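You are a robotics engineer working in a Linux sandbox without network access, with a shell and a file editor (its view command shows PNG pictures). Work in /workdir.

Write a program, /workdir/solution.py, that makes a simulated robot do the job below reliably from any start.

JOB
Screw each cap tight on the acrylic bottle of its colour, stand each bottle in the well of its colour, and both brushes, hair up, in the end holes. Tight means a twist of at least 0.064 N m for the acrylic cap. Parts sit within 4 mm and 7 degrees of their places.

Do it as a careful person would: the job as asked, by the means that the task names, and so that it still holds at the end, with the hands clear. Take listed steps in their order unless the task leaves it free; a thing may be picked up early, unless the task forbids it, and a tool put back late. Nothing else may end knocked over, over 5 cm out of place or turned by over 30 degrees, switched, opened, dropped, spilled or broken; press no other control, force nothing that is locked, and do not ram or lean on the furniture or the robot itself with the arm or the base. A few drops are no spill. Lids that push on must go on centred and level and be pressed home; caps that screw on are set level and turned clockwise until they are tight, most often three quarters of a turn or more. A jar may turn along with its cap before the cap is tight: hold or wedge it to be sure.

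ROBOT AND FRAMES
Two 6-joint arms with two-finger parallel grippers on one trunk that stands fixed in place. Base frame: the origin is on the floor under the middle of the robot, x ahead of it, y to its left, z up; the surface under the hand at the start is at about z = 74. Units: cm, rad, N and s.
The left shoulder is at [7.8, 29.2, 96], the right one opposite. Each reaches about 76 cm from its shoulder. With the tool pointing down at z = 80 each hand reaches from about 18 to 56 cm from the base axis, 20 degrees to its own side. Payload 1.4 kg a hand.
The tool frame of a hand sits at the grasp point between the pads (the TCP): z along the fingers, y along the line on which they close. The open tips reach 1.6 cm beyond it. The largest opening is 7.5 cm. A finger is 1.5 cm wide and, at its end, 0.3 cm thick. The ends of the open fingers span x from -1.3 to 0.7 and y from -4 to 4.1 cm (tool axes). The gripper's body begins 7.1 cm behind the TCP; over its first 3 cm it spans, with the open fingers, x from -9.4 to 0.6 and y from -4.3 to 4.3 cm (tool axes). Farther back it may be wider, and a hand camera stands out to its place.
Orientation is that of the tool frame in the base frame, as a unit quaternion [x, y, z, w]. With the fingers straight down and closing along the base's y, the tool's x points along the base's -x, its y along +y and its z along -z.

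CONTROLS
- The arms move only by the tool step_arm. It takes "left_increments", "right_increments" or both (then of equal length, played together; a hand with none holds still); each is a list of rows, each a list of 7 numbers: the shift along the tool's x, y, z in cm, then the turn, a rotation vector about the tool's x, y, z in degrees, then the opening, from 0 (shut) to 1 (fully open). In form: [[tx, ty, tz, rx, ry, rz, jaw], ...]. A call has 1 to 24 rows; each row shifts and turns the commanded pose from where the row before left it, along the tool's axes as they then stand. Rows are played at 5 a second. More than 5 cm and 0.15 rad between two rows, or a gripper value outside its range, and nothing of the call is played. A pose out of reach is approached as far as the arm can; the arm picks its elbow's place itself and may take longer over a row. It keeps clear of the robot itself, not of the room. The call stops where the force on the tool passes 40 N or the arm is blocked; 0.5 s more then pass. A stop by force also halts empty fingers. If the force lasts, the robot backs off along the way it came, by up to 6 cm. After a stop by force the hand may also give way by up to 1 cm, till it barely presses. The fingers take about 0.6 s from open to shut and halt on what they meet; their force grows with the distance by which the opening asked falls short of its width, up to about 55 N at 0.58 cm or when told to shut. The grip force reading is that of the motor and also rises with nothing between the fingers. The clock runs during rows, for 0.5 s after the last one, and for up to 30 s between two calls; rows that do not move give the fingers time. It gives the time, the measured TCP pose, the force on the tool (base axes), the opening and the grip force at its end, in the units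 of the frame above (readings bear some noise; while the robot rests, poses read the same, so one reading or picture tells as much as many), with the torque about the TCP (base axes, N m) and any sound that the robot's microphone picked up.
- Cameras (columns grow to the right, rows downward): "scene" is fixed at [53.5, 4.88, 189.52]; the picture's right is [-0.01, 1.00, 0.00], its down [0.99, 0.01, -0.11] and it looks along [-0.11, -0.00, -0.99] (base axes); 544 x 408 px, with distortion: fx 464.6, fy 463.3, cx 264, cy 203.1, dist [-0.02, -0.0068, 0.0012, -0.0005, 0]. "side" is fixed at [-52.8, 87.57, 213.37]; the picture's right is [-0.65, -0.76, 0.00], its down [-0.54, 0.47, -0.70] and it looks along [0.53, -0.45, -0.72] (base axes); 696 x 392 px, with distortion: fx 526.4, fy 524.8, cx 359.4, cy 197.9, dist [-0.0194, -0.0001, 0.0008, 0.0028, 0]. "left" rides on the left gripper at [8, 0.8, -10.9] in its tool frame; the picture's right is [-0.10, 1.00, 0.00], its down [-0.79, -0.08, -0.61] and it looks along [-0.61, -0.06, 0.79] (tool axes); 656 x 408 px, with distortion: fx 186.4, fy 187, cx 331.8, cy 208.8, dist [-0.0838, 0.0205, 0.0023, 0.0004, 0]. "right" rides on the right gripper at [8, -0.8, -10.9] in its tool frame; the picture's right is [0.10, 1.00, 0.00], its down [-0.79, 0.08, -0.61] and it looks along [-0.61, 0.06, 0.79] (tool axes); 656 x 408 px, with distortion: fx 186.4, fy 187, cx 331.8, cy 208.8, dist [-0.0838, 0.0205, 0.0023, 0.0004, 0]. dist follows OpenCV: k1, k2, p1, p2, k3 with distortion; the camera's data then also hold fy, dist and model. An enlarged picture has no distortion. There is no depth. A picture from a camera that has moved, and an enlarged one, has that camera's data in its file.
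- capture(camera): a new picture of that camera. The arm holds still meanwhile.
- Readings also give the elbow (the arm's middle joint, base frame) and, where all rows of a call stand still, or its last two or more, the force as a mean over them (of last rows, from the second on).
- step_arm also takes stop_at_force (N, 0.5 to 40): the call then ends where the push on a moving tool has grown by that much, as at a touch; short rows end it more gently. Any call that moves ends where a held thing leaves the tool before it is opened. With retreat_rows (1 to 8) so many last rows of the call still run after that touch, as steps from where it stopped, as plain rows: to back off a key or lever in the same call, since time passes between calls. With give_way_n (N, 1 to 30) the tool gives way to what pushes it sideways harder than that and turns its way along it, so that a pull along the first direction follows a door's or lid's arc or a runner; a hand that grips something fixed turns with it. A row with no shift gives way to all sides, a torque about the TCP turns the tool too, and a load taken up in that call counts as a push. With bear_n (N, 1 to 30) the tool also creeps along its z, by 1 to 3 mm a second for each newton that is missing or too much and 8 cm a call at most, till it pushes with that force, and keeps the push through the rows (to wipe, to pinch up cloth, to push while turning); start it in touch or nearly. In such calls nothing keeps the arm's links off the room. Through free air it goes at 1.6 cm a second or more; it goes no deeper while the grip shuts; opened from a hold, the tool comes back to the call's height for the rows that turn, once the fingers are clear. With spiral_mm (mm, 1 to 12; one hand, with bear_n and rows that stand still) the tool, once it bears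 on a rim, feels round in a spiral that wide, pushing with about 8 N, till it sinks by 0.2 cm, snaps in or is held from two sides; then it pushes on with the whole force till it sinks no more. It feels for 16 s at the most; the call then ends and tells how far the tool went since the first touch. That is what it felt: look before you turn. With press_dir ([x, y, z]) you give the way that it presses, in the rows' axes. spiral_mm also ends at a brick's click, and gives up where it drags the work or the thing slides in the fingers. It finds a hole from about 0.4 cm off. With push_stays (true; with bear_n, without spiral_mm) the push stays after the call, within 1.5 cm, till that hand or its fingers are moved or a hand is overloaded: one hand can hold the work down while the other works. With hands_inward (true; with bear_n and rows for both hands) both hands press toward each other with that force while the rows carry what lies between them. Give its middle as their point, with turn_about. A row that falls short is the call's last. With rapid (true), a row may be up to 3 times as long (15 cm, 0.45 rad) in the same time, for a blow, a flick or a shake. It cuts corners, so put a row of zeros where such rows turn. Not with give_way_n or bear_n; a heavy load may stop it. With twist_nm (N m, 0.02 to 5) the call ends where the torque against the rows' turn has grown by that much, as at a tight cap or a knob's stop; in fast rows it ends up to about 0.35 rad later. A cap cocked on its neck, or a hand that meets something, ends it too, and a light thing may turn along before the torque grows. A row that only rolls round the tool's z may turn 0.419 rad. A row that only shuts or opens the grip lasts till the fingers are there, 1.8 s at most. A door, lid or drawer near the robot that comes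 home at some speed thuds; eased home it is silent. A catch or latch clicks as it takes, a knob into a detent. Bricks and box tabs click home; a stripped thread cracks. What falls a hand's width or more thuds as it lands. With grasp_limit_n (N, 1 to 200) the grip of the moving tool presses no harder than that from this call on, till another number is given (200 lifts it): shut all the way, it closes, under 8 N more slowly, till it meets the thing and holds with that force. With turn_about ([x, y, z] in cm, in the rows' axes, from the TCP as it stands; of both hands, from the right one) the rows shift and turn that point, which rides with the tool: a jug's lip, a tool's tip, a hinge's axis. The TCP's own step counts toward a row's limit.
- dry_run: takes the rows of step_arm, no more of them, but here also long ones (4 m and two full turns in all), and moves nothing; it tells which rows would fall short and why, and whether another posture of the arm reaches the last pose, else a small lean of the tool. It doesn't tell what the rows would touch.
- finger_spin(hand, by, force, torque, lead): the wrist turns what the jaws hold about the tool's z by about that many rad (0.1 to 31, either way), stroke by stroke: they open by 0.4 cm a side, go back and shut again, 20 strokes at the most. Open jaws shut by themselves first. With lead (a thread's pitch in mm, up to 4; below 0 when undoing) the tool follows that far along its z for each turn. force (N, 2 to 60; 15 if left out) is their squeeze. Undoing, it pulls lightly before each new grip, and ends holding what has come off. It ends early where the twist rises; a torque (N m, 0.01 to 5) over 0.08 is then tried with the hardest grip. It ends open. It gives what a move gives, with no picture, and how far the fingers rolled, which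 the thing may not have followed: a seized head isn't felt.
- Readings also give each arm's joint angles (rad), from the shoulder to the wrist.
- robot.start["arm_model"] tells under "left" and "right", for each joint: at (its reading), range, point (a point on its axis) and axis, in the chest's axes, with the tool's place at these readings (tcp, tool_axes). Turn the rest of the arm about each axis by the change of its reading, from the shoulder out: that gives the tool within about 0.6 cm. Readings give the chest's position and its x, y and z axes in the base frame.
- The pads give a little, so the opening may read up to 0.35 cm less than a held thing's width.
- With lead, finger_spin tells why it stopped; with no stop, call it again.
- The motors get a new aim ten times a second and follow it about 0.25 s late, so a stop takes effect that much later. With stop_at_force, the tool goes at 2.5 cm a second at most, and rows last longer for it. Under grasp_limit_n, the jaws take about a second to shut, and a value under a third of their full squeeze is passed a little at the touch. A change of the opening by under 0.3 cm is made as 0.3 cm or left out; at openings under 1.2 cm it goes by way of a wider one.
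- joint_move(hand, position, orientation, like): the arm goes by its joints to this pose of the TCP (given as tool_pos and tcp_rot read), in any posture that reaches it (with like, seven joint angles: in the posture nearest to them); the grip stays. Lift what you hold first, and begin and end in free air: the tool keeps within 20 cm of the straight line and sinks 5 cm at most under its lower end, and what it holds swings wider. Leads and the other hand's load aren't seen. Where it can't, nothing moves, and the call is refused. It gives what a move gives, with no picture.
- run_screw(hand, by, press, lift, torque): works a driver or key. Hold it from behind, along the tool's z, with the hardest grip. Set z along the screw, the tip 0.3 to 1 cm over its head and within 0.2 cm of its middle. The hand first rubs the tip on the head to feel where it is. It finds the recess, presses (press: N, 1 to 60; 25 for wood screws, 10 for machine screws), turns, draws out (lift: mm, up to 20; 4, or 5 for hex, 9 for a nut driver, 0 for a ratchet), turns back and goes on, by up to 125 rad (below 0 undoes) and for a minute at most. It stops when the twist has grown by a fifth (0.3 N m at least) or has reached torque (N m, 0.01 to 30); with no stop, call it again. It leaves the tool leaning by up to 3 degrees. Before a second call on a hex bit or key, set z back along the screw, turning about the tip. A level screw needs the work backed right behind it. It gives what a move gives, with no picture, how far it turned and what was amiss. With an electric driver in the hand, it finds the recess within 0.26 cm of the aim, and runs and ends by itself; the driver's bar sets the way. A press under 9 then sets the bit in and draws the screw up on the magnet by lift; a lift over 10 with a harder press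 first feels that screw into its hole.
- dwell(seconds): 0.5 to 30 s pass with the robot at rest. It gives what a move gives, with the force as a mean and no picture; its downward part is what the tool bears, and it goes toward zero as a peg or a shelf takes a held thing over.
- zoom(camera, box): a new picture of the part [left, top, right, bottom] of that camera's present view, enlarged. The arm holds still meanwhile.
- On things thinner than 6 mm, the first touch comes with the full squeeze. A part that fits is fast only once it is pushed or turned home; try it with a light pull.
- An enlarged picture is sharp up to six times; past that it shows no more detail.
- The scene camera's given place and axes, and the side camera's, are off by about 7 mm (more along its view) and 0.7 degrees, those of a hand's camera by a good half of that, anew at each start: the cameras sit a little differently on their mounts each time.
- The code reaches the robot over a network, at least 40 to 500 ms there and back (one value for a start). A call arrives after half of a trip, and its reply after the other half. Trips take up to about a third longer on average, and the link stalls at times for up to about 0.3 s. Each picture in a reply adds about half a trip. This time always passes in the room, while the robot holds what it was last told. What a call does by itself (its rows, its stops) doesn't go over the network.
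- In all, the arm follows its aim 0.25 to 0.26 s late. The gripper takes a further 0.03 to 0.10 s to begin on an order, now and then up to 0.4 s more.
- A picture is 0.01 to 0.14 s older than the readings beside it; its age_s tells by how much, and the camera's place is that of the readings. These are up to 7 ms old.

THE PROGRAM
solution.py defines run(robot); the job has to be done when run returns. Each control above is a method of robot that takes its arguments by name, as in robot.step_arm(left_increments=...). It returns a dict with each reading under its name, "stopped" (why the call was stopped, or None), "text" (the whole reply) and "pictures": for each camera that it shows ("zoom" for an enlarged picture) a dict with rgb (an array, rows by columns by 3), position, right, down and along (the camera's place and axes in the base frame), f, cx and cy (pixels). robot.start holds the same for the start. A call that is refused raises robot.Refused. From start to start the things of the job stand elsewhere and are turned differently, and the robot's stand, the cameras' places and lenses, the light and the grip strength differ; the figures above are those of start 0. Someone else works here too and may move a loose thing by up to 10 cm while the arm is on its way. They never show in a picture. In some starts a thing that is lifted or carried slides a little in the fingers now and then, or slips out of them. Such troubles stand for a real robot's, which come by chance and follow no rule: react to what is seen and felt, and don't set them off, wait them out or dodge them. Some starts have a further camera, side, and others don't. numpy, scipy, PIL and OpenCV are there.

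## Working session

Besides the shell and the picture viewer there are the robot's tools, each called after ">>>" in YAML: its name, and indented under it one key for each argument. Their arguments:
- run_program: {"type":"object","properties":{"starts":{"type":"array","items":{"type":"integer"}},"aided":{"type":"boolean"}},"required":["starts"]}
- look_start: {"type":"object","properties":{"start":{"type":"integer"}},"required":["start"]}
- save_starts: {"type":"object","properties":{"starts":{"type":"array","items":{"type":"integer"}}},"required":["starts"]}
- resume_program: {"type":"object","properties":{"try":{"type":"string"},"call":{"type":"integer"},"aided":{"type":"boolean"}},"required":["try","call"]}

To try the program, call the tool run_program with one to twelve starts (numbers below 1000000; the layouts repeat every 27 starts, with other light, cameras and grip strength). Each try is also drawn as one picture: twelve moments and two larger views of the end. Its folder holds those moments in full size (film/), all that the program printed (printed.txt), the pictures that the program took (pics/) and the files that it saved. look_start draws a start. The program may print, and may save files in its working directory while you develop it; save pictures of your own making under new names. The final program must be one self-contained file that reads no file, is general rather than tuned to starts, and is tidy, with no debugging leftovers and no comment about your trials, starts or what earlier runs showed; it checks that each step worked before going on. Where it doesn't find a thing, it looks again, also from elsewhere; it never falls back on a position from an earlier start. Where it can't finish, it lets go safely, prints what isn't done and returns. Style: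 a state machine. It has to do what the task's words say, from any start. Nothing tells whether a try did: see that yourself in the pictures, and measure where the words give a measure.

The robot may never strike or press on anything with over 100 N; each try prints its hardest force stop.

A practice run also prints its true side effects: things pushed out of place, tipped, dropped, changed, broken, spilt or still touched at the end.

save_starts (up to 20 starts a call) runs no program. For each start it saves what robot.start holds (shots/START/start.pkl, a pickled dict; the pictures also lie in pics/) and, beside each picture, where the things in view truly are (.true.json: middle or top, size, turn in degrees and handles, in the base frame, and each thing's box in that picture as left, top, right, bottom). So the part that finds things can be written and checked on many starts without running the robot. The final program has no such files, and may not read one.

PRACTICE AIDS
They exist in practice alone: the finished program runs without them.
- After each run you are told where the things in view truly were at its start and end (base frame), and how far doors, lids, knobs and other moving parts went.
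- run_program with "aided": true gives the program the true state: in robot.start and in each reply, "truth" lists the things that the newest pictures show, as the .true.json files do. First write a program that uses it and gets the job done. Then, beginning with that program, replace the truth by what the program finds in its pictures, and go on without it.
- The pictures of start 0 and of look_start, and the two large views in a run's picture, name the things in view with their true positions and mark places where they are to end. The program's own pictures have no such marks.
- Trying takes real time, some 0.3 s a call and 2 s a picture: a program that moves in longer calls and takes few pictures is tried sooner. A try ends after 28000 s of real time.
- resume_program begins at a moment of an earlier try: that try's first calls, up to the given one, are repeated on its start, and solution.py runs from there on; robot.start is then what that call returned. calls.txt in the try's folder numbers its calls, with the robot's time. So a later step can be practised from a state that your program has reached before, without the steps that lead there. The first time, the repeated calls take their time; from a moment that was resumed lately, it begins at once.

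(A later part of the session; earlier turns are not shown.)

```bash
cd /workdir; cat parts/00_head* parts/40_arm* parts/50_things*
```

```text
"""Screws five caps onto their paint bottles, and puts the bottles and two brushes into the stand.

The stand, whose shape is known, serves as the landmark for all cameras and for calibrating the arms. Things are
found by fitting their outlines and colours to pictures, and are measured anew before and after each step. One hand
works while the other one, parked at the side, watches. `Job`, at the end of the file, is the state machine.

Lengths are in cm, angles in rad and forces in N; places are in the base frame unless said otherwise.
"""
from contextlib import contextmanager, suppress
from dataclasses import dataclass, replace
from enum import Enum
from functools import cached_property
from itertools import chain

import cv2
import numpy as np
from scipy.optimize import least_squares
from scipy.spatial.transform import Rotation

TABLE_Z, BOARD_Z = 74.0, 74.6


class Trouble(Exception):
    """A step did not go as planned."""

# -------------------------------------------------------------------- arms

FULL_GAP = 7.5
BLOCKING_FORCE = 24                     # N; more than the joints' friction explains
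JOINT_FRICTION = np.array([0.002, 0.004, 0.002, 0.009, 0.008, 0.010])    # rad by which a joint trails its aim
JOINT_SLACK = np.array([0.001, 0.0015, 0.002, 0.003, 0.003, 0.005])      # rad that count as arrived
JOINT_STIFFNESS = np.array([320, 320, 320, 25, 25, 25]) * 100.0          # N cm / rad

# A finger in tool axes, level by level: z, its edge toward -x, its thickness.
FINGER = np.array([(1.6, -0.6, 0.3), (0.9, -1.2, 0.47), (0.1, -1.9, 0.66), (-0.9, -2.8, 0.9), (-2.2, -4.0, 1.5),
                   (-3.8, -5.5, 2.3), (-5.1, -9.6, 2.8)])
FINGER_FRONT = 0.65
FINGER_BALLS = np.array([(x, way * thick / 2, z - 0.3 * thick, thick / 2) for z, back, thick in FINGER
                         for x in np.linspace(back + thick / 2, FINGER_FRONT - thick / 2,
                                              int((FINGER_FRONT - back) / (0.5 + thick / 2)) + 2)
                         for way in (-1, 1)])
HAND_BALLS = np.array([(x, y, -7.3, 1.8) for x in (-8.3, -5.7, -3.1, -0.5) for y in (-3.3, -1.1, 1.1, 3.3)]
                      + [(-4.4, 0, -10.5, 3.6), (-8.3, 0, -9.6, 2.2), (-4.4, 0, -13.5, 3.6), (-4.4, 0, -16.6, 4.6),
                         (0.5, 0, -12.3, 1.6), (3, 0, -12.3, 1.6), (5.5, 0, -12.3, 1.6), (8.7, 0, -11.8, 2.9)])


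class Camera:
    """One of the robot's cameras. `pose_of` corrects the stated pose of its pictures."""

    def __init__(self, robot, name):
        self.robot, self.name = robot, name
        self.full = View(robot.start["pictures"][name])
        self.turn, self.shift = np.eye(3), np.zeros(3)

    def pose_of(self, view):
        return view.stated_place + self.shift, self.turn @ view.stated_axes

    def adopt(self, view):
        self.turn, self.shift = view.axes @ view.stated_axes.T, view.place - view.stated_place

    def look(self, points):
        """An enlarged picture that takes in the points."""
        self.full.place, self.full.axes = self.pose_of(self.full)
        size = self.full.size
        pixels = np.clip(self.full.project(points), 0, size)
        half = np.maximum(np.ptp(pixels, axis=0) / size, 1 / 6).max() * size / 2
        middle = np.clip((pixels.min(0) + pixels.max(0)) / 2, half, size - half)
        box = [int(round(v)) for v in np.concatenate([middle - half, middle + half])]
        view = View(self.robot.zoom(camera=self.name, box=box)["pictures"]["zoom"])
        view.place, view.axes = self.pose_of(view)
        return view


class HandCamera(Camera):
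    def __init__(self, robot, arm):
        super().__init__(robot, arm.name)
        self.arm = arm
        tcp, axes, _ = forward(arm.side, arm.q)
        self.mount_place, self.mount_axes = (self.full.place - tcp) @ axes, axes.T @ self.full.axes

    def joints_of(self, view):
        axes = view.stated_axes @ self.mount_axes.T
        return backward(self.arm.side, view.stated_place - axes @ self.mount_place, axes)

    def pose_at(self, q):
        tcp, axes = self.arm.pose(q)
        errors = self.arm.errors
        return (tcp + apply(axes, self.mount_place + errors[14:17]),
                axes @ from_vector(errors[11:14]) @ self.mount_axes)

    def pose_of(self, view):
        return self.pose_at(self.arm.q if view is self.full else self.joints_of(view))

    def look(self, points):
        """As for any camera, but with the arm at rest and the hand's own fingers masked."""
        self.arm.rest()
        view = super().look(points)
        tcp, axes = self.arm.pose()
        view.hidden = np.zeros(view.rgb.shape[:2], np.uint8)
        finger = np.array([(x, self.arm.gap / 2 + y, z + 0.05) for z, back, thick in FINGER
                           for x in (back - 0.1, FINGER_FRONT + 0.1) for y in (-0.05, thick + 0.15)])
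        palm = np.stack(grid([-9.6, 0.8], [-6, 6], [-5.6, -8]), 1)
        for part in (finger, finger * [1, -1, 1], palm):
            pixels = np.clip(view.project(tcp + part @ axes.T), -2e4, 2e4).astype(np.int32)
            cv2.fillConvexPoly(view.hidden, cv2.convexHull(pixels), 1)
        return view


class Arm:
    """One arm, with a model of how its true pose differs from its readings."""

    # joint zeros, shift and tilt of the arm's foot, turn and shift of the hand camera, play of the wrist's joints
    USUAL_ERRORS = np.append(np.zeros(17), [0.004, 0.003])
    ERROR_SPREAD = np.repeat([0.02, 0.04, 1.5, 0.012, 0.004, 0.35, 0.0015], [3, 3, 3, 2, 3, 3, 2])
    VIEW_NOISE = np.diag(np.repeat([0.0018, 0.045], 3) ** 2)

    def __init__(self, robot, name):
        self.robot, self.name, self.side = robot, name, 1 if name == "left" else -1
        self.errors = self.USUAL_ERRORS
        self.shift = np.zeros(3)        # how far the tool truly is from its reading when it is low and near the robot
        self.stations = []              # joint readings, each with the camera's true pose and its covariance
        self.read(robot.start)
        self.aim, self.opening = self.q, min(self.gap, FULL_GAP)
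        self.load = None                # what the hand holds, in tool axes
        self.moving, self.parked = False, False
        self.fell_short = False         # the robot has cut the last move short to keep clear of itself
        self.camera = HandCamera(robot, self)

    def read(self, reply):
        axes = Rotation.from_quat(reply[self.name + "_tcp_rot"]).as_matrix()
        self.q = backward(self.side, np.array(reply[self.name + "_tool_pos"]), axes)
        if np.isnan(self.q).any():
            self.q = np.delete(reply[self.name + "_joint angles"], 2)
        self.gap, self.force = reply[self.name + "_finger_gap"], np.array(reply[self.name + "_ft_force"])
        return reply

    def foot(self):
        return arm_root(self.side), from_vector(np.append(self.errors[9:11], 0)), self.errors[6:9]

    def offsets(self, q):
        """True joint angles less their readings. The hand's weight takes up the play of the wrist."""
        pitch, swing, roll = q[..., 1] + q[..., 2] + q[..., 3] - np.pi, q[..., 4] - np.pi / 2, q[..., 5]
        below = WRIST_LINK + 5 * np.cos(swing) - 1.5 * np.sin(swing) * np.sin(roll)
        levers = np.stack([-below * np.sin(pitch) - 1.5 * np.cos(roll) * np.cos(pitch),
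                           -np.cos(pitch) * (5 * np.sin(swing) + 1.5 * np.sin(roll) * np.cos(swing))], -1)
        return self.errors[:6] + self.errors[17:] * np.tanh(levers) @ np.eye(6)[3:5]

    def pose(self, q=None):
        """The true TCP and tool axes at joint readings."""
        q = self.q if q is None else q
        tcp, axes, _ = forward(self.side, q + self.offsets(q))
        root, tilt, shift = self.foot()
        return (tcp - root) @ tilt.T + root + shift, tilt @ axes

    def joints(self, tcp, axes):
        """The joint readings at which the tool truly has a pose."""
        root, tilt, shift = self.foot()
        q = backward(self.side, (tcp - shift - root) @ tilt + root, tilt.T @ axes)
        return q - self.offsets(q - self.errors[:6])

    def balls(self, q, gap, load=None):
        """Centres and radii of balls that cover the hand, its load and the forearm."""
        fingers = FINGER_BALLS + np.sign(FINGER_BALLS) * [0, gap / 2, 0, 0]
        parts = np.vstack([fingers, HAND_BALLS] + ([] if load is None else [np.column_stack(load.balls())]))
        tcp, axes = self.pose(q)
        _, elbow, pitch, _ = (joint[..., None, :] for joint in forward(self.side, q)[2])
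        forearm = pitch + np.linspace(0, 1, 6)[:, None] * (elbow - pitch)
        return (np.concatenate([tcp[..., None, :] + parts[:, :3] @ inverse(axes), forearm], -2),
                np.append(parts[:, 3], np.full(6, 5.0)))

    def carried(self):
        return self.load.carried(*self.pose())

    def load_solids(self, margin=0.0):
        return [] if self.load is None else self.carried().solids(margin)

    def note(self, view):
        """Keep the true camera pose of a view, along with the first and the latest others."""
        station = self.camera.joints_of(view), view.place, view.axes, view.covariance
        self.stations = self.stations[:8] + self.stations[8:][-15:] + [station]

    def calibrate(self):
        """Fit the error model to the noted camera poses; gives the misfit, 1 being usual."""
        q, places, axes, covariances = (np.array(part) for part in zip(*self.stations))
        weights = np.linalg.inv(np.linalg.cholesky(covariances + self.VIEW_NOISE))

        def misfit(errors):
            self.errors = errors
            place, turned = self.camera.pose_at(q)
            misses = np.column_stack([to_vector(turned @ inverse(axes)), place - places])
            return np.append(apply(weights, misses), (errors - self.USUAL_ERRORS) / self.ERROR_SPREAD)

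        result = least_squares(misfit, self.errors, x_scale=self.ERROR_SPREAD, loss="soft_l1", f_scale=2.5)
        self.errors, near = result.x, backward(self.side, np.array([25.0, 15 * self.side, 80]), TOOL_DOWN)
        self.shift = self.pose(near)[0] - forward(self.side, near)[0]
        return np.sqrt(np.mean(result.fun[:6 * len(q)] ** 2))

    def anchor(self):
        """Set the commanded pose, which steps are counted from, to where the arm is."""
        self.aim = np.clip(self.q, JOINT_LOW + 0.01, JOINT_HIGH - 0.01)
        tcp, axes, _ = forward(self.side, self.aim)
        with suppress(self.robot.Refused):
            self.read(self.robot.joint_move(
                hand=self.name, position=tcp.tolist(), orientation=Rotation.from_matrix(axes).as_quat().tolist(),
                like=np.insert(self.aim, 2, 0).tolist()))

    def rest(self):
        if self.moving:
            self.read(self.robot.dwell(seconds=0.5))
        self.moving = False

    def send(self, aims, **options):
        """Play one row for each of at most 24 joint aims. Gives the reason if the call ended early."""
        tcp, axes, _ = forward(self.side, np.vstack([self.aim, aims]))
        back = inverse(axes[:-1])
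        rows = np.column_stack([apply(back, np.diff(tcp, axis=0)), np.degrees(to_vector(back @ axes[1:])),
                                np.full(len(aims), self.opening / FULL_GAP)])
        reply = self.read(self.robot.step_arm(**{self.name + "_increments": rows.tolist()}, **options))
        self.moving, self.parked = np.abs(rows[-2:, :6]).max() > 0, False
        short = next((key for key in reply if "out of reach" in key), None)
        stopped, self.fell_short = reply["stopped"] or short, bool(short)
        self.aim = self.q if stopped else aims[-1]
        return stopped

    def aims_along(self, path, stride, turn, push):
        """Aims for a path of joint angles, set ahead by the joints' friction and by their give under a push."""
        path = np.vstack([self.q, path])
        tcp, axes, _ = forward(self.side, path)
        stretch = 1 / np.sin(np.clip(path[:, 2] - ELBOW_STRAIGHT, 0.2, np.pi / 2))     # a straight elbow is slow
        cost = np.max([norm(np.diff(tcp, axis=0)) / stride, norm(to_vector(inverse(axes[:-1]) @ axes[1:])) / turn,
                       np.abs(np.diff(stretch)) / 0.13], axis=0)
        progress = np.concatenate([[0], np.cumsum(cost + 1e-6)])
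        stations = np.linspace(0, progress[-1], int(progress[-1]) + 2)
        points = np.stack([np.interp(stations, progress, column) for column in path.T], 1)
        lead, aims = np.clip(self.aim - self.q, -JOINT_FRICTION, JOINT_FRICTION), []
        for before, point in zip(points, points[1:]):
            keen = np.minimum(np.abs(point - before) / (0.5 * JOINT_SLACK), 1)
            lead = lead + keen * (JOINT_FRICTION * np.sign(point - before) - lead)
            aims.append(point + lead + self.give(point, push))
        return np.array(aims)

    def give(self, q, push):
        """How far the joints yield when the TCP pushes straight down with a force."""
        heights = forward(self.side, q + np.vstack([np.zeros(6), 1e-5 * np.eye(6)]))[0][:, 2]
        return -push * (heights[1:] - heights[0]) / 1e-5 / JOINT_STIFFNESS

    def follow(self, path, stride=3.0, push=0.0):
        aims = self.aims_along(path, stride, min(0.11, 0.06 * stride), push)
        aims = np.vstack([aims, np.tile(aims[-1], (2, 1))])
        for part in np.array_split(aims, (len(aims) - 1) // 24 + 1):
            stopped = self.send(part)
            if stopped:
                raise Trouble(f"the {self.name} arm was stopped: {stopped}")

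    def glide(self, tcp, axes, stride=1.0, push=0.0):
        """Move straight to a pose; gives its joint angles."""
        first, turned = self.pose()
        parts = np.linspace(0, 1, 9)[1:, None]
        path = self.joints(first + parts * (tcp - first), from_vector(parts * to_vector(axes @ turned.T)) @ turned)
        if joint_room(path).min() < 0:
            raise Trouble(f"the {self.name} arm can't reach that far")
        self.follow(path, stride, push)
        return path[-1]

    def settle(self, q, tolerance, point, tries=8):
        """Nudge the aim until a point of the tool rests where the joint angles q put it; gives the miss."""
        for attempt in range(tries):
            if self.miss(q, point) < tolerance * (1 + attempt / tries):
                break
            error = np.clip(q - self.q, -0.03, 0.03)
            way = np.sign(error)
            slack = np.maximum(0.7 * JOINT_FRICTION - (self.aim - self.q) * way, 0) * way
            aim = self.aim + np.where(np.abs(error) > JOINT_SLACK, 0.7 * error + slack, 0)
            if norm(self.force) > BLOCKING_FORCE or self.send(np.tile(aim, (3, 1))):
                break
        return self.miss(q, point)

    def miss(self, q, point):
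        tcp, axes = self.pose(np.array([self.q, q]))
        shift = np.diff(tcp + apply(axes, point), axis=0)[0]
        return norm(shift * [1, 1, 0.5]) + max(0, 5 * norm(to_vector(axes[0] @ axes[1].T)) - 0.07)

    def grip(self, opening, force=None):
        self.opening = float(np.clip(opening, 0, FULL_GAP))
        self.send(np.tile(self.aim, (2, 1)), **({} if force is None else {"grasp_limit_n": force}))
# ------------------------------------------------------------------ things


class Shape:
    """A solid of revolution. Places on it are given as (height above its foot, radius)."""

    def __init__(self, name, profile, lines, bodies, painted, grips, rim=None):
        self.name, self.profile, self.bodies = name, np.array(profile), bodies
        self.painted = np.array(painted)        # places, each with the range of sines of elevation from which it shows
        self.rim = rim                          # the height of the cap's rim, if it is a bottle with its cap on
        self.length, self.radius = self.profile.max(0)
        self.grips = np.array(grips)            # height on the shape, depth along the tool's z, width, cost
        steps = np.diff(self.profile, axis=0)
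        normals = unit(np.stack([-steps[:, 1], steps[:, 0]], 1))
        sides = [(*(corner + part * step), step[1] / step[0], way)
                 for corner, step in zip(self.profile, steps) if step[0] > 0.25 and corner[1] + step[1] > 0
                 for count in [int(step[0] / (0.2 + 0.04 * self.length)) + 1]
                 for part in (np.arange(count) + 0.5) / count for way in (-1, 1)]
        rims = [(*corner, *before, *after, corner[0] in lines, angle)
                for corner, before, after in zip(self.profile[1:], normals, normals[1:])
                if corner[0] in lines or dot(before, after) < 0.97
                for angle in np.linspace(0, 2 * np.pi, int(10 + 14 * corner[1]), endpoint=False)]
        self.sides, self.rims = np.array(sides).T, np.array(rims).T

    def outline(self, middle, axis, eye):
        """Points on the silhouette and on lines of the surface, their tangents, and which ones face the eye."""
        middle, axis = middle[..., None, :], axis[..., None, :]
        foot = middle - axis * self.length / 2
        above = dot(eye - foot, axis)
        aside = eye - foot - above[..., None] * axis
        height, radius, slope, way = self.sides
        cosine = (radius + slope * (above - height)) / np.maximum(norm(aside), 1e-3)
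        sine = way * np.sqrt(np.maximum(1 - cosine ** 2, 0))
        out = cosine.clip(-1, 1)[..., None] * unit(aside) + sine[..., None] * np.cross(axis, unit(aside))
        sides = foot + height[:, None] * axis + radius[:, None] * out, axis + slope[:, None] * out, np.abs(cosine) < 0.9

        height, radius, up_1, out_1, up_2, out_2, line, angle = self.rims
        first, second = across(axis)
        cosine, sine = np.cos(angle)[:, None], np.sin(angle)[:, None]
        out = cosine * first + sine * second
        up, outward = above - height, dot(aside, out) - radius
        faces_1, faces_2 = up_1 * up + out_1 * outward, up_2 * up + out_2 * outward
        seen = (faces_1 * faces_2 < 0) | ((line > 0) & (np.minimum(faces_1, faces_2) > 0.25 * np.hypot(up, outward)))
        rims = foot + height[:, None] * axis + radius[:, None] * out, cosine * second - sine * first, seen
        return tuple(np.concatenate(pair, -1 if pair[0].dtype == bool else -2) for pair in zip(sides, rims))

    def paint_points(self, middle, axis, eye):
        """Points on the coloured parts, and which of them face the eye."""
        middle, axis = middle[..., None, :], axis[..., None, :]
        height, radius, lowest, highest = np.repeat(self.painted, 3, 0).T
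        angle, elevation = np.tile([-1.0, 0, 1], len(self.painted))[:, None], dot(unit(eye - middle), axis)
        toward = unit(eye - middle - dot(eye - middle, axis)[..., None] * axis)
        out = np.cos(angle) * toward + np.sin(angle) * np.cross(axis, toward)
        return (middle + (height - self.length / 2)[:, None] * axis + radius[:, None] * out,
                (elevation >= lowest) & (elevation <= highest))


BODY_PROFILE = [(0, 0), (0, 1.5), (0.3, 1.75), (6.4, 1.75), (6.95, 1.63), (7.4, 1.32), (7.68, 0.97)]
CAP_PROFILE = [(0, 0), (0, 1.41), (1.4, 1.41), (1.95, 1.35), (2.1, 1.21), (2.11, 1.16), (2.12, 0)]
BODY_PAINT = [(0.4, 1.75, -1, -0.05), (6.7, 1.67, -0.3, 1), (7.1, 1.48, -0.1, 1)]
LABEL_HEIGHTS = 0.82, 6.16              # the edges of a bottle's label, which is white on half of its round
CAP_SET, CAP_TIGHT = 8.33, 7.73         # height of a cap's rim on its bottle, at both ends of the thread
CAP_GRIP, BODY_GRIP = (1.35, 0.9, 2.8, 0), (5.6, 0.7, 3.5, 0)


def bottle_with_cap(rim):
    return Shape("bottle", BODY_PROFILE + [(rim - 0.02, 0.97)] + [(rim + s, r) for s, r in CAP_PROFILE[1:]],
                 lines=[rim + 2.11], bodies=[(0, 7.4, 1.75), (7.4, rim + 2.15, 1.41)],
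                 painted=BODY_PAINT + [(rim + 2.12, 0.6, 0.15, 1)],
                 grips=[(rim + 1.2, 0.9, 2.8, 0), BODY_GRIP], rim=rim)


CAP = Shape("cap", CAP_PROFILE, lines=[2.11], bodies=[(0, 2.12, 1.41)],
            painted=[(2.12, 0.6, 0.15, 1), (2.12, -0.6, 0.15, 1)], grips=[CAP_GRIP, (1.5, 1.1, 2.8, 0.4)])
BOTTLE = Shape("bottle", BODY_PROFILE + [(8.8, 0.95), (8.81, 0.81), (8.82, 0)], lines=[8.81],
               bodies=[(0, 7.4, 1.75), (7.4, 8.8, 1.0)], painted=BODY_PAINT, grips=[BODY_GRIP, (4.2, 0.7, 3.5, 0)])
SCREWING = [bottle_with_cap(rim) for rim in np.linspace(CAP_SET, CAP_TIGHT, 4)]
LOOSE, CAPPED = SCREWING[0], SCREWING[-1]
BOTTLES = [BOTTLE, LOOSE, CAPPED]
BRUSH = Shape("brush", [(0, 0), (0.03, 0.15), (0.2, 0.3), (2.5, 0.4), (5, 0.47), (11, 0.53), (13.48, 0.47),
                        (13.5, 0.46), (15, 0.42), (19.5, 0)], lines=[13.48],
              bodies=[(0, 15.5, 0.5), (15.5, 19.5, 0.85)],
              painted=[(height, 0.15, -1, 1) for height in (0.6, 2, 3.5, 5, 8, 10.5, 12, 13)],
              grips=[(10.0, 0.8, 1.05, 0), (11.0, 0.8, 1.05, 0.1), (8.0, 0.8, 1.05, 0.1), (10.0, 1.3, 1.05, 0.5)])


@dataclass(eq=False)
class Thing:
    """A cap, bottle or brush. Its axis points from its foot to its top; `middle` is None while it is not found."""
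    shape: Shape
    paint: int = None                   # the well that its colour belongs to
    middle: np.ndarray = None
    axis: np.ndarray = None
    capping: bool = False               # a bottle's cap has been set on it, but is not yet known to be tight
    turned: float = 0.0                 # rad by which that cap has been turned since
    failures: int = 0

    def __str__(self):
        return "a brush" if self.shape is BRUSH else f"the {self.shape.name} of well {self.paint + 1}"

    def update(self, seen):
        self.shape, self.middle, self.axis = seen.shape, seen.middle, seen.axis

    def looks(self):
        """The shapes that it may have by now."""
        return BOTTLES if self.capping else [self.shape]

    def shaped(self, shape):
        return replace(self, shape=shape).put(self.at(0), self.axis)

    def at(self, height):
        return self.middle + (np.asarray(height, float)[..., None] - self.shape.length / 2) * self.axis

    def put(self, foot, axis=UP):
        """The thing as it would be with its foot at a place."""
        return replace(self, middle=foot + axis * self.shape.length / 2, axis=axis)

    def carried(self, tcp, axes):
        """A thing given in tool axes, in the base frame."""
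        return replace(self, middle=tcp + axes @ self.middle, axis=axes @ self.axis)

    def seen_from(self, tcp, axes):
        return replace(self, middle=(self.middle - tcp) @ axes, axis=self.axis @ axes)

    def tilt(self):
        return angle_between(self.axis, UP)

    def is_askew(self):
        """Whether it is a cap that leans on an edge, and would drop onto its rim on a level place."""
        return self.shape is CAP and 0.1 < self.tilt() < 0.6

    def is_overturned(self):
        return self.shape is CAP and self.tilt() > 1.2

    def righted(self):
        return replace(self, axis=UP) if self.is_askew() else self

    def distance(self, points):
        """Negative for points well inside the thing itself."""
        height = (points - self.at(0)) @ self.axis
        return norm(points - self.at(height)) - np.interp(height, *self.shape.profile.T, left=0, right=0) + 0.03

    def solids(self, margin=0.0):
        axes = np.column_stack([*across(self.axis), self.axis])
        return [Solid(self.at((low + high) / 2), axes, np.array([radius, radius, (high - low) / 2]) + margin, True)
                for low, high, radius in self.shape.bodies]

    def balls(self):
        radius = max(self.shape.radius, 0.8)
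        heights = np.linspace(0.5 * radius, self.shape.length - 0.5 * radius, int(self.shape.length / radius) + 1)
        return self.at(heights), np.full(len(heights), 1.1 * radius)

    def corners(self, margin):
        reach = self.shape.radius + margin
        return np.vstack([cube(end, reach) for end in self.at([self.shape.radius, min(self.shape.length - 1, 14)])])
```

```bash
cd /workdir; cat parts/80_finding* parts/85_eyes*
```

```text
# ----------------------------------------------------------------- finding


def locate_camera(scene, view, spread, rng):
    """Correct a view's camera pose by the stand and the board; gives the number of edge points that agree."""
    points, tangents = scene.landmarks(view.place)
    near = (view.depth_of(points) > 3) & np.all(np.abs(view.project(points) / view.size - 0.5) < 0.7, 1)
    points, tangents, spread = points[near], tangents[near], np.repeat(spread, 3)

    def outline(correction, view):
        turn = from_vector(correction[..., :3])
        return (points - view.place - correction[..., None, 3:]) @ turn + view.place, tangents @ turn, near[near]

    if len(points) < 20:
        return 0
    guess = search_outline([view], outline, np.zeros(6), spread, rng, 1500)
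    fit = max((fit_outline([view], outline, guess + np.append(np.zeros(3), slip), 1.5 * spread, prior=np.zeros(6))
               for slip in (scene.stand.slips() if spread[3] > 0.6 else np.zeros((1, 3)))), key=Fit.share)
    if fit.share() < 0.78 or fit.count() < 20:
        return 0
    view.axes, view.place = from_vector(fit.values[:3]) @ view.axes, view.place + fit.values[3:]
    view.covariance = fit.covariance
    return fit.count()


def fit_stand(stand, view, solids, spread, rng):
    """The stand where a view with a known camera shows it, or None."""
    points, tangents = stand.edges(view.place)
    clear = in_sight(points, view.place, solids + stand.solids())

    def outline(pose, _):
        turn = inverse(about(2, pose[..., 3]))
        return (points - stand.origin) @ turn + stand.origin + pose[..., None, :3], tangents @ turn, clear

    spread = np.array([spread, spread, 0.1 if spread < 0.6 else 0.001, 0.05 * spread])
    guess = search_outline([view], outline, np.zeros(4), spread, rng, 1000)
    fit = max((fit_outline([view], outline, guess + np.append(slip, 0), spread)
               for slip in (stand.slips() if spread[0] > 0.6 else np.zeros((1, 3)))), key=Fit.share)
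    x, y, z = stand.origin + fit.values[:3]
    return Stand(x, y, stand.yaw + fit.values[3], z) if fit.share() > 0.55 and fit.count() > 24 else None


@dataclass
class Sighting:
    """A thing fitted to pictures."""
    thing: Thing
    fit: Fit
    tint: np.ndarray                    # of its coloured parts
    painted: float                      # the share of these parts that has this tint
    strain: float                       # how far it is from where it was expected, in squared spreads

    def fits(self):
        return self.fit.share() > 0.66 and self.fit.count() > 20

    def is_sure(self):
        """A cap that doesn't show its coloured top has to fit all the better."""
        share = self.fit.share()
        return self.fits() and (share > 0.8 if self.thing.is_overturned() else self.painted > min(0.7, 1.45 - share))

    def is_proof(self):
        """Whether it is enough to place a thing that was missing."""
        return self.is_sure() and self.fit.share() > 0.7 and self.fit.count() > 60

    def bears_out(self):
        """Whether it agrees with what was expected, if only faintly, as it does in a shadow."""
        return self.fit.share() > 0.55 and self.fit.count() > 20 and self.painted > 0.6 and self.strain < 4

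    def is_screened(self):
        """Whether too little of it is in sight to tell anything."""
        return self.fit.shown.sum() < 28

    def is_absent(self):
        return not self.is_screened() and self.fit.share() < 0.5 and self.painted < 0.45

    def merit(self):
        evidence = self.fit.share() + 0.4 * self.painted + 0.03 * np.log(self.fit.count() + 1)
        return evidence - 0.008 * min(self.strain, 20)


def likeness(tints, tint=None):
    """From 0 to 1, how plainly tints show a colour, or the colour of a given tint."""
    return np.clip((norm(tints) - 0.2) / 0.2, 0, 1) * (tint is None or unit(tints) @ unit(tint) > 0.9)


def label_shifts(thing, view):
    """For a bottle's outline, shifts from its foot to the plainer edge of the label, where that is white."""
    points = thing.shape.outline(thing.middle, thing.axis, view.place)[0]
    height = (points - thing.at(0)) @ thing.axis
    out, (low, high) = unit(points - thing.at(height)), LABEL_HEIGHTS
    pixels = view.project(thing.at([[high - 0.4], [high + 0.4]]) + thing.shape.radius * out)
    (label, shoulder), (bright, dark) = sample(view.tint, pixels), sample(view.softened, pixels)
    white = (norm(label - WHITE) < 0.22) & (norm(label - shoulder) > 0.15) & ((bright - dark).max(1) > 1.0)
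    chosen = white & view.shows(pixels[0]) & (height < 0.35) & (dot(out, unit(view.place - points)) > 0.15)
    return (thing.at(low) + thing.shape.radius * out - points) * chosen[:, None] * (thing.shape.name == "bottle")


def fit_thing(thing, views, solids, spread, rng=None, side=None, slack=0.001):
    """Fit a thing to views. The spread is that of its two shifts sideways, of the one along it, and of its tilts."""
    side = across(thing.axis)[0] if side is None else side
    frame, spread = np.array([side, np.cross(thing.axis, side), thing.axis]), np.array(spread)

    def pose(values):
        return thing.middle + values[..., :3] @ frame, unit(thing.axis + values[..., 3:] @ frame[:2])

    def outline(values, view):
        points, tangents, usable = thing.shape.outline(*pose(values), view.place)
        return points + shifts[view], tangents, usable & clear[view]

    shifts = {view: label_shifts(thing, view) for view in views}
    clear = {view: in_sight(thing.shape.outline(thing.middle, thing.axis, view.place)[0], view.place, solids + [thing])
             for view in views}
    guess = np.zeros(5) if rng is None else search_outline(views, outline, np.zeros(5), spread, rng, 750)
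    fit = fit_outline(views, outline, guess, spread, (6, 4, 3, 2.5), np.zeros(5),
                      np.multiply(slack, [view.scale_at(thing.middle) for view in views]))
    middle, axis = pose(fit.values)
    tints = [np.zeros((1, 2))]
    for view in views:
        points, facing = thing.shape.paint_points(middle, axis, view.place)
        pixels = view.project(points)
        tints.append(sample(view.tint, pixels)[facing & view.shows(pixels) & in_sight(points, view.place, solids)])
    tints = np.vstack(tints)
    tint = np.median(tints, axis=0)
    return Sighting(replace(thing, middle=middle, axis=axis), fit, tint, likeness(tints, tint).mean(),
                    np.sum((fit.values / spread) ** 2))


def resting_spread(thing, shift):
    """The spread for fitting a thing that rests on something and may be off by about a shift."""
    may_lean = thing.shape is CAP and shift > 0.5
    if abs(thing.axis[2]) > 0.995 and not may_lean:
        return shift, shift, 0.08, 0.008, 0.008
    if abs(thing.axis[2]) < 0.1:
        return shift, 0.15, shift, 0.03 + 1.5 * shift / thing.shape.length, 0.03
    return shift, shift, 0.25, 0.15, 0.15


def showing(views, point, most=7):
    """The views that show a point largest."""
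    views = [view for view in views if view.shows(view.project(point), 6) and view.depth_of(point) > 3]
    views = sorted(views, key=lambda view: -view.scale_at(point))[:most]
    return [view for view in views if view.scale_at(point) > 0.45 * views[0].scale_at(point)]


def fit_resting(thing, views, solids, shift, rng):
    """Fit a thing that rests on something, leaving out the worst views where several others agree."""
    first = fit_thing(thing, views, solids, resting_spread(thing, shift), rng, slack=0.15)
    good = [view for view, agrees in zip(views, first.fit.matched > 0.6 * first.fit.shown + 4) if agrees]
    if max(2, 0.4 * len(views)) <= len(good) < len(views):
        return fit_thing(first.thing, good, solids, resting_spread(thing, 0.2), slack=0.15)
    return first


def raised(scene, spots, height):
    return spots * [1, 1, 0] + np.outer(scene.support(spots) + height, UP)


def cap_poses(scene, shape, point, dropped):
    """Sets of middles and axes for a cap near a point: upright, askew on the board's rim, and as a fall leaves it."""
    spots = point + np.stack(grid(*[np.arange(-3, 4) * 0.4] * 2, 0), 1)
    outward = unit([-scene.inside_board(point + step) for step in np.eye(3)] + scene.inside_board(point))
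    yield [(middle, UP) for middle in raised(scene, spots, shape.length / 2)]
    for slope in (0.25, 0.45):
        yield [(spot * [1, 1, 0] + (BOARD_Z + 0.95) * UP, unit(UP + slope * outward))
               for spot in spots[np.abs(scene.inside_board(spots)) < 1.6]]
    if dropped:
        yield [(middle, -UP) for middle in raised(scene, spots, shape.length / 2)]
        for azimuths in np.array_split(about(2, AZIMUTHS)[..., 0], 2):
            yield [(middle, axis) for middle in raised(scene, spots, shape.radius) for axis in azimuths]


def long_poses(scene, shape, point, dropped):
    """The same for a bottle or a brush with a part near a point: upright, lying, and with one end on something."""
    if point[2] > BOARD_Z + 4:
        for spots in np.array_split(point + np.stack(grid(*[np.arange(-3, 4) * 0.25] * 2, 0), 1), 3):
            yield [(middle, UP) for middle in raised(scene, spots, shape.length / 2)]
        return
    azimuths = about(2, degrees(0, 358, 2 if shape is BRUSH else 10))[..., 0]
    flat = [(0, 0), (REST_HEIGHT, 0)] if shape is BRUSH else [(0, 0)]
    sloping = [(abs(rise) / 2, rise / shape.length) for rise in (-5.5, -4, -2.3, 2.3, 4, 5.5) if dropped]
    coloured = np.array([1, 3, 5, 7, 9, 11, 13, 18.6] if shape is BRUSH else [0.4, 1, 3.5, 6.5, 7.2, 8])
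    for ways in (flat, sloping):
        for offsets in np.array_split(shape.length / 2 - coloured, 3):
            yield [pose for lift, slope in ways for axes in [np.sqrt(1 - slope ** 2) * azimuths + slope * UP]
                   for offset in offsets
                   for pose in zip(raised(scene, point + offset * axes, shape.radius + lift), axes)]


def likeliest(shape, poses, views, tint):
    """The one of some poses that suits the edges and a tint in the views best: its merit, and the thing."""
    merits = outline_merit(views, lambda trials, view: shape.outline(trials[:, 0], trials[:, 1], view.place), poses)
    for view in views:
        points, facing = shape.paint_points(poses[:, 0], poses[:, 1], view.place)
        pixels = view.project(points)
        shown = facing & view.shows(pixels)
        painted = (dot(shown, likeness(sample(view.tint, pixels), tint)) + 0.4) / (shown.sum(1) + 1)
        merits += 0.4 / len(views) * painted
    return merits.max(), Thing(shape, None, *poses[merits.argmax()])


def best_sighting(scene, shapes, point, views, rng, dropped):
    """The thing that explains best what the views show at a point, or None."""
    views = showing(views, point)
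    guesses = [likeliest(shape, np.array(poses), views, None) for shape in shapes if views
               for poses in (cap_poses if shape is CAP else long_poses)(scene, shape, point, dropped) if poses]
    guesses.sort(key=lambda guess: -guess[0])
    count, margin = (6, 0.25) if dropped else (4, 0.12)
    sightings = [fit_resting(thing, views, scene.solids(), 0.35, rng)
                 for merit, thing in guesses[:count] if merit > max(0.28, guesses[0][0] - margin)]
    best = max(sightings, key=Sighting.merit, default=None)
    if best and best.thing.shape is not CAP and best.thing.tilt() > 1:
        line, reach = best.thing, best.thing.shape.length
        for way in (1, -1):
            poses = np.array([(middle, way * line.axis) for middle in line.at(np.arange(0, reach, 0.2))])
            slid = likeliest(line.shape, poses, views, best.tint)[1]
            sightings.append(fit_resting(slid, showing(views, slid.middle) or views, scene.solids(), 0.15, None))
    return max(filter(Sighting.is_proof, sightings), key=Sighting.merit, default=None)


def vivid_spots(scene, views, height):
    """Points at a height above the board where the views agree on a colour that nothing known explains."""
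    xs, ys = np.arange(-22, 27.1, 0.3), np.arange(-58, 58.1, 0.3)
    points = scene.on_board(xs, ys, BOARD_Z + height)
    votes, count = np.zeros(len(points)), 0.6
    known = [solid.centre + cube(0, 1) * (solid.half + 0.2) @ solid.axes.T
             for solid in scene.solids() if solid.half.max() < 30 and solid not in scene.rests]
    for view in views:
        mask = np.zeros(view.rgb.shape[:2], np.float32)
        for corners in known:
            if view.depth_of(corners).min() > 1:
                cv2.fillConvexPoly(mask, cv2.convexHull(view.project(corners).astype(np.int32)), 1)
        pixels = view.project(points)
        shown = view.shows(pixels) & (sample(mask, pixels) < 0.5)
        votes, count = votes + shown * likeness(sample(view.tint, pixels)), count + shown
    chart = cv2.GaussianBlur((votes / count).reshape(len(xs), len(ys)), (0, 0), 1.5 if height < 4 else 3.0)
    peaks = np.flatnonzero((chart == cv2.dilate(chart, np.ones((11, 11)))) & (chart > 0.36))
    spots, merits = points[peaks], chart.ravel()[peaks]
    return spots[np.argsort(-merits - (scene.inside_board(spots) > -2))][:40]


def paint_of(scene, tint):
    """The well whose mark has a tint, or None."""
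    cosines = scene.hues @ unit(tint)
    return int(cosines.argmax()) if cosines.max() > 0.85 and norm(tint) > 0.25 else None


def identify(scene, sighting):
    """The missing thing that a sighting shows, or None."""
    seen, paint = sighting.thing, paint_of(scene, sighting.tint)
    kind = {BRUSH: scene.brushes, CAP: scene.caps}.get(seen.shape, scene.bottles)
    missing = [thing for thing in scene.missing() if thing in kind]
    if seen.shape is BRUSH:
        return missing[0] if missing and norm(sighting.tint) > 0.3 else None
    if seen.is_overturned() and len(missing) == 1:
        return missing[0]
    return next((thing for thing in missing if thing.paint == paint), None)


def refit(scene, thing, views, rng=None, screens=()):
    """The best sighting of a known thing at its place, in any shape that it may have; None if no view shows it."""
    views = showing(views, thing.middle)
    return max((fit_resting(scene.settled(thing).shaped(shape), views, scene.solids([thing]) + list(screens), 0.25, rng)
                for shape in thing.looks() if views), key=Sighting.merit, default=None)


def review(scene, views, rng):
    """Check the known things against the views; those that are gone become missing."""
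    for thing in scene.things():
        sighting = thing.middle is not None and refit(scene, thing, views, rng)
        if sighting and sighting.is_sure():
            thing.update(sighting.thing)
        elif sighting and sighting.is_absent():
            thing.middle = None


def search(scene, views, rng, dropped):
    """Look for the missing things, maybe also as a fall leaves them; gives the vivid spots that stay unexplained."""
    for thing in scene.missing():
        for foot in scene.homes(thing):
            if scene.room_at(foot + 7.5 * UP) > 0:
                sighting = refit(scene, thing.put(foot), views, rng)
                if thing.middle is None and sighting and sighting.is_proof() and identify(scene, sighting) is thing:
                    thing.update(sighting.thing)
    spots = []
    for height, kinds in ((7.2, BOTTLES), (1.8, BOTTLES + [CAP, BRUSH])):
        for point in vivid_spots(scene, views, height):
            shapes = [shape for shape in kinds if any(shape in thing.looks() for thing in scene.missing())]
            if scene.room_at(point) > 0.5:
                sighting = best_sighting(scene, shapes, point, views, rng, dropped)
                thing = sighting and scene.room_at(sighting.thing.middle) > 0.3 and identify(scene, sighting)
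                if thing:
                    thing.update(sighting.thing)
                spots.append(point)
    return [point for point in spots if scene.room_at(point) > 1.5]
# ----------------------------------------------------------------- looking

STAND_COUNT = 130                       # edge points that make a view of the whole stand trustworthy


class Surveyor:
    """Moves the hands through free air, and uses the cameras to keep the scene up to date."""

    def __init__(self, robot):
        self.arms = [Arm(robot, name) for name in ("left", "right")]
        self.scene, self.overhead = Scene(self.arms), Camera(robot, "scene")
        self.rng = np.random.default_rng(0)

    def other(self, arm):
        return self.arms[arm is self.arms[0]]

    def travel(self, arm, goals, stride=3.0):
        """Go to the first of some sets of joint angles to which there is a way."""
        for goal in np.atleast_2d(goals)[:8]:
            path = route(self.scene, arm, goal)
            if path is not None:
                return arm.follow(path, stride)
        raise Trouble(f"no free way for the {arm.name} arm")

    def park(self, arm):
        if not arm.parked:
            self.travel(arm, PARKED)
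            arm.parked = True

    def park_both(self):
        for arm in sorted(self.arms, key=lambda arm: -arm.side * arm.pose()[0][1]):
            self.park(arm)

    def move(self, arm, goals, stride=3.0):
        """Travel with the other hand out of the way."""
        self.park(self.other(arm))
        if arm.parked:
            arm.anchor()                # a stop of the other arm resets this one's commanded pose, too
        self.travel(arm, goals, stride)

    def look_at(self, points, distances, earlier):
        """A picture of the points by the nearer hand, from another side than earlier ones; None if out of reach."""
        target = points.mean(0)
        arm = min(self.arms, key=lambda arm: norm(target - arm_root(arm.side)))
        q, eyes = viewpoints(self.scene, arm, target, distances, 0.55, self.rng)
        if not len(q):
            return None
        rays = unit(eyes - target)
        others = [unit(view.place - target) for view in earlier if view.shows(view.project(target))]
        novelty = np.min([np.full(len(q), 0.7)] + [angle_between(rays, other) for other in others], axis=0)
        self.move(arm, q[np.argsort(0.12 * norm(q - arm.q) - 0.6 * rays[:, 2] - novelty)])
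        return self.look_from(arm, points)

    def look_from(self, arm, points):
        """A picture by a hand's camera, whose pose is corrected by the landmarks in it."""
        view = arm.camera.look(points)
        if locate_camera(self.scene, view, (0.012, 0.35), self.rng):
            arm.note(view)
        return view

    def look_down(self, points):
        """A picture by the overhead camera, with the arms masked."""
        view = self.overhead.look(points)
        for arm in self.arms:
            joints = np.vstack([*forward(arm.side, arm.q)[2], arm.camera.pose_at(arm.q)[0]])
            view.hide(np.vstack([np.linspace(a, b, 9) for a, b in zip(joints, joints[1:])]), 6.5)
        return view

    def watch(self, arm, points):
        """A picture of the points by the other, parked hand, with the working arm masked."""
        view = self.other(arm).camera.look(points)
        centres, radii = arm.balls(arm.q, arm.gap)
        view.hide(centres, radii + 0.2)
        return view

    def stands_in_view(self, look):
        """Poses at which pictures show the stand, each with its picture."""
        for candidate in stand_candidates(look(np.stack(grid([20, 70], [-45, 45], BOARD_Z), 1))):
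            view = look(candidate.corners(3))
            stand = fit_stand(candidate, view, [], 0.8, self.rng)
            if stand:
                yield stand, view

    def find_stand(self):
        """Look for the stand on its board from above and, failing that, with each hand."""
        scene = self.scene
        for arm in [None] + self.arms:
            if arm:
                self.move(arm, backward(arm.side, np.array([30, 12 * arm.side, 112]), tool_axes(-0.3 * arm.side, 0.8)))
            for scene.stand, view in self.stands_in_view(arm.camera.look if arm else self.look_down):
                scene.lay_board()
                if locate_camera(scene, view, (0.012, 0.7), self.rng) > STAND_COUNT:
                    if not arm:
                        self.overhead.adopt(view)
                    return
            scene.stand = scene.board = None
        raise Trouble("the stand is not to be found")

    def follow_stand(self):
        """Find the stand anew if it has been moved on its board."""
        view = self.look_down(self.scene.stand.corners(3))
        if not fit_stand(self.scene.stand, view, self.scene.clutter(), 0.3, self.rng):
            self.scene.stand = next(self.stands_in_view(self.look_down), [self.scene.stand])[0]

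    def calibrate(self, arm):
        """Learn an arm's errors from pictures of the stand in many postures; gives the pictures."""
        stand, postures, views = self.scene.stand, [], []
        arm.errors, arm.stations = arm.USUAL_ERRORS, []
        for _ in range(16):
            target = stand.at([0, self.rng.uniform(-4, 4), DECK_HEIGHT])
            q, eyes = viewpoints(self.scene, arm, target, (21, 30), 0.6, self.rng)
            q = q[stand.local(eyes)[:, 0] < 4]
            if not len(q):
                continue
            apart = norm((q[:, None] - postures) * [2, 1, 1, 1, 1.5, 0.7]).min(1) if postures else -norm(q - q.mean(0))
            self.move(arm, q[np.argsort(-apart)])
            postures.append(arm.q)
            view = arm.camera.look(stand.corners(4 if len(views) < 2 else 2))
            if locate_camera(self.scene, view, (0.015, 0.4) if views else (0.05, 1.5), self.rng) > STAND_COUNT:
                views.append(view)
                arm.note(view)
                if arm.calibrate() < 2.5 and len(views) >= 8:
                    return views
        raise Trouble(f"the {arm.name} hand's camera doesn't make out the stand")

    def sweep(self):
        """Pictures of the board and the table round it, from above and by both hands."""
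        scene, views = self.scene, []
        self.park_both()
        self.follow_stand()
        for arm in self.arms:
            self.look_from(arm, scene.stand.corners(2))
        tiles = [self.look_down(scene.on_board([x - 14, x + 14], [y - 16, y + 16], BOARD_Z))
                 for x, y in zip(*grid([-10, 10], [-42, -14, 14, 42]))]
        for view in tiles:
            locate_camera(scene, view, (0.002, 0.15), self.rng)
        for y, x in zip(*grid([-42, -21, 0, 21, 42], [-9, 9])):
            view = self.look_at(scene.on_board([x - 13, x + 13], [y - 13, y + 13], BOARD_Z + 2), (26, 33), views)
            views += [view] if view else []
        return tiles + views

    def survey(self, views=()):
        """Check all known things and look for the others; where a spot stays unclear, from nearer by."""
        scene, views = self.scene, list(views) + self.sweep()
        for arm in self.arms:
            arm.calibrate()
        review(scene, views, self.rng)
        scene.lost = []
        for spot in search(scene, views, self.rng, any(thing.failures for thing in scene.things()))[:6]:
            if scene.missing() and scene.room_at(spot) > 1.5:
                near = []
                for _ in range(3):
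                    near += filter(None, [self.look_at(cube(spot, 7), (20, 26), near)])
                search(scene, near, self.rng, True)
        if scene.missing():
            search(scene, views, self.rng, True)
```

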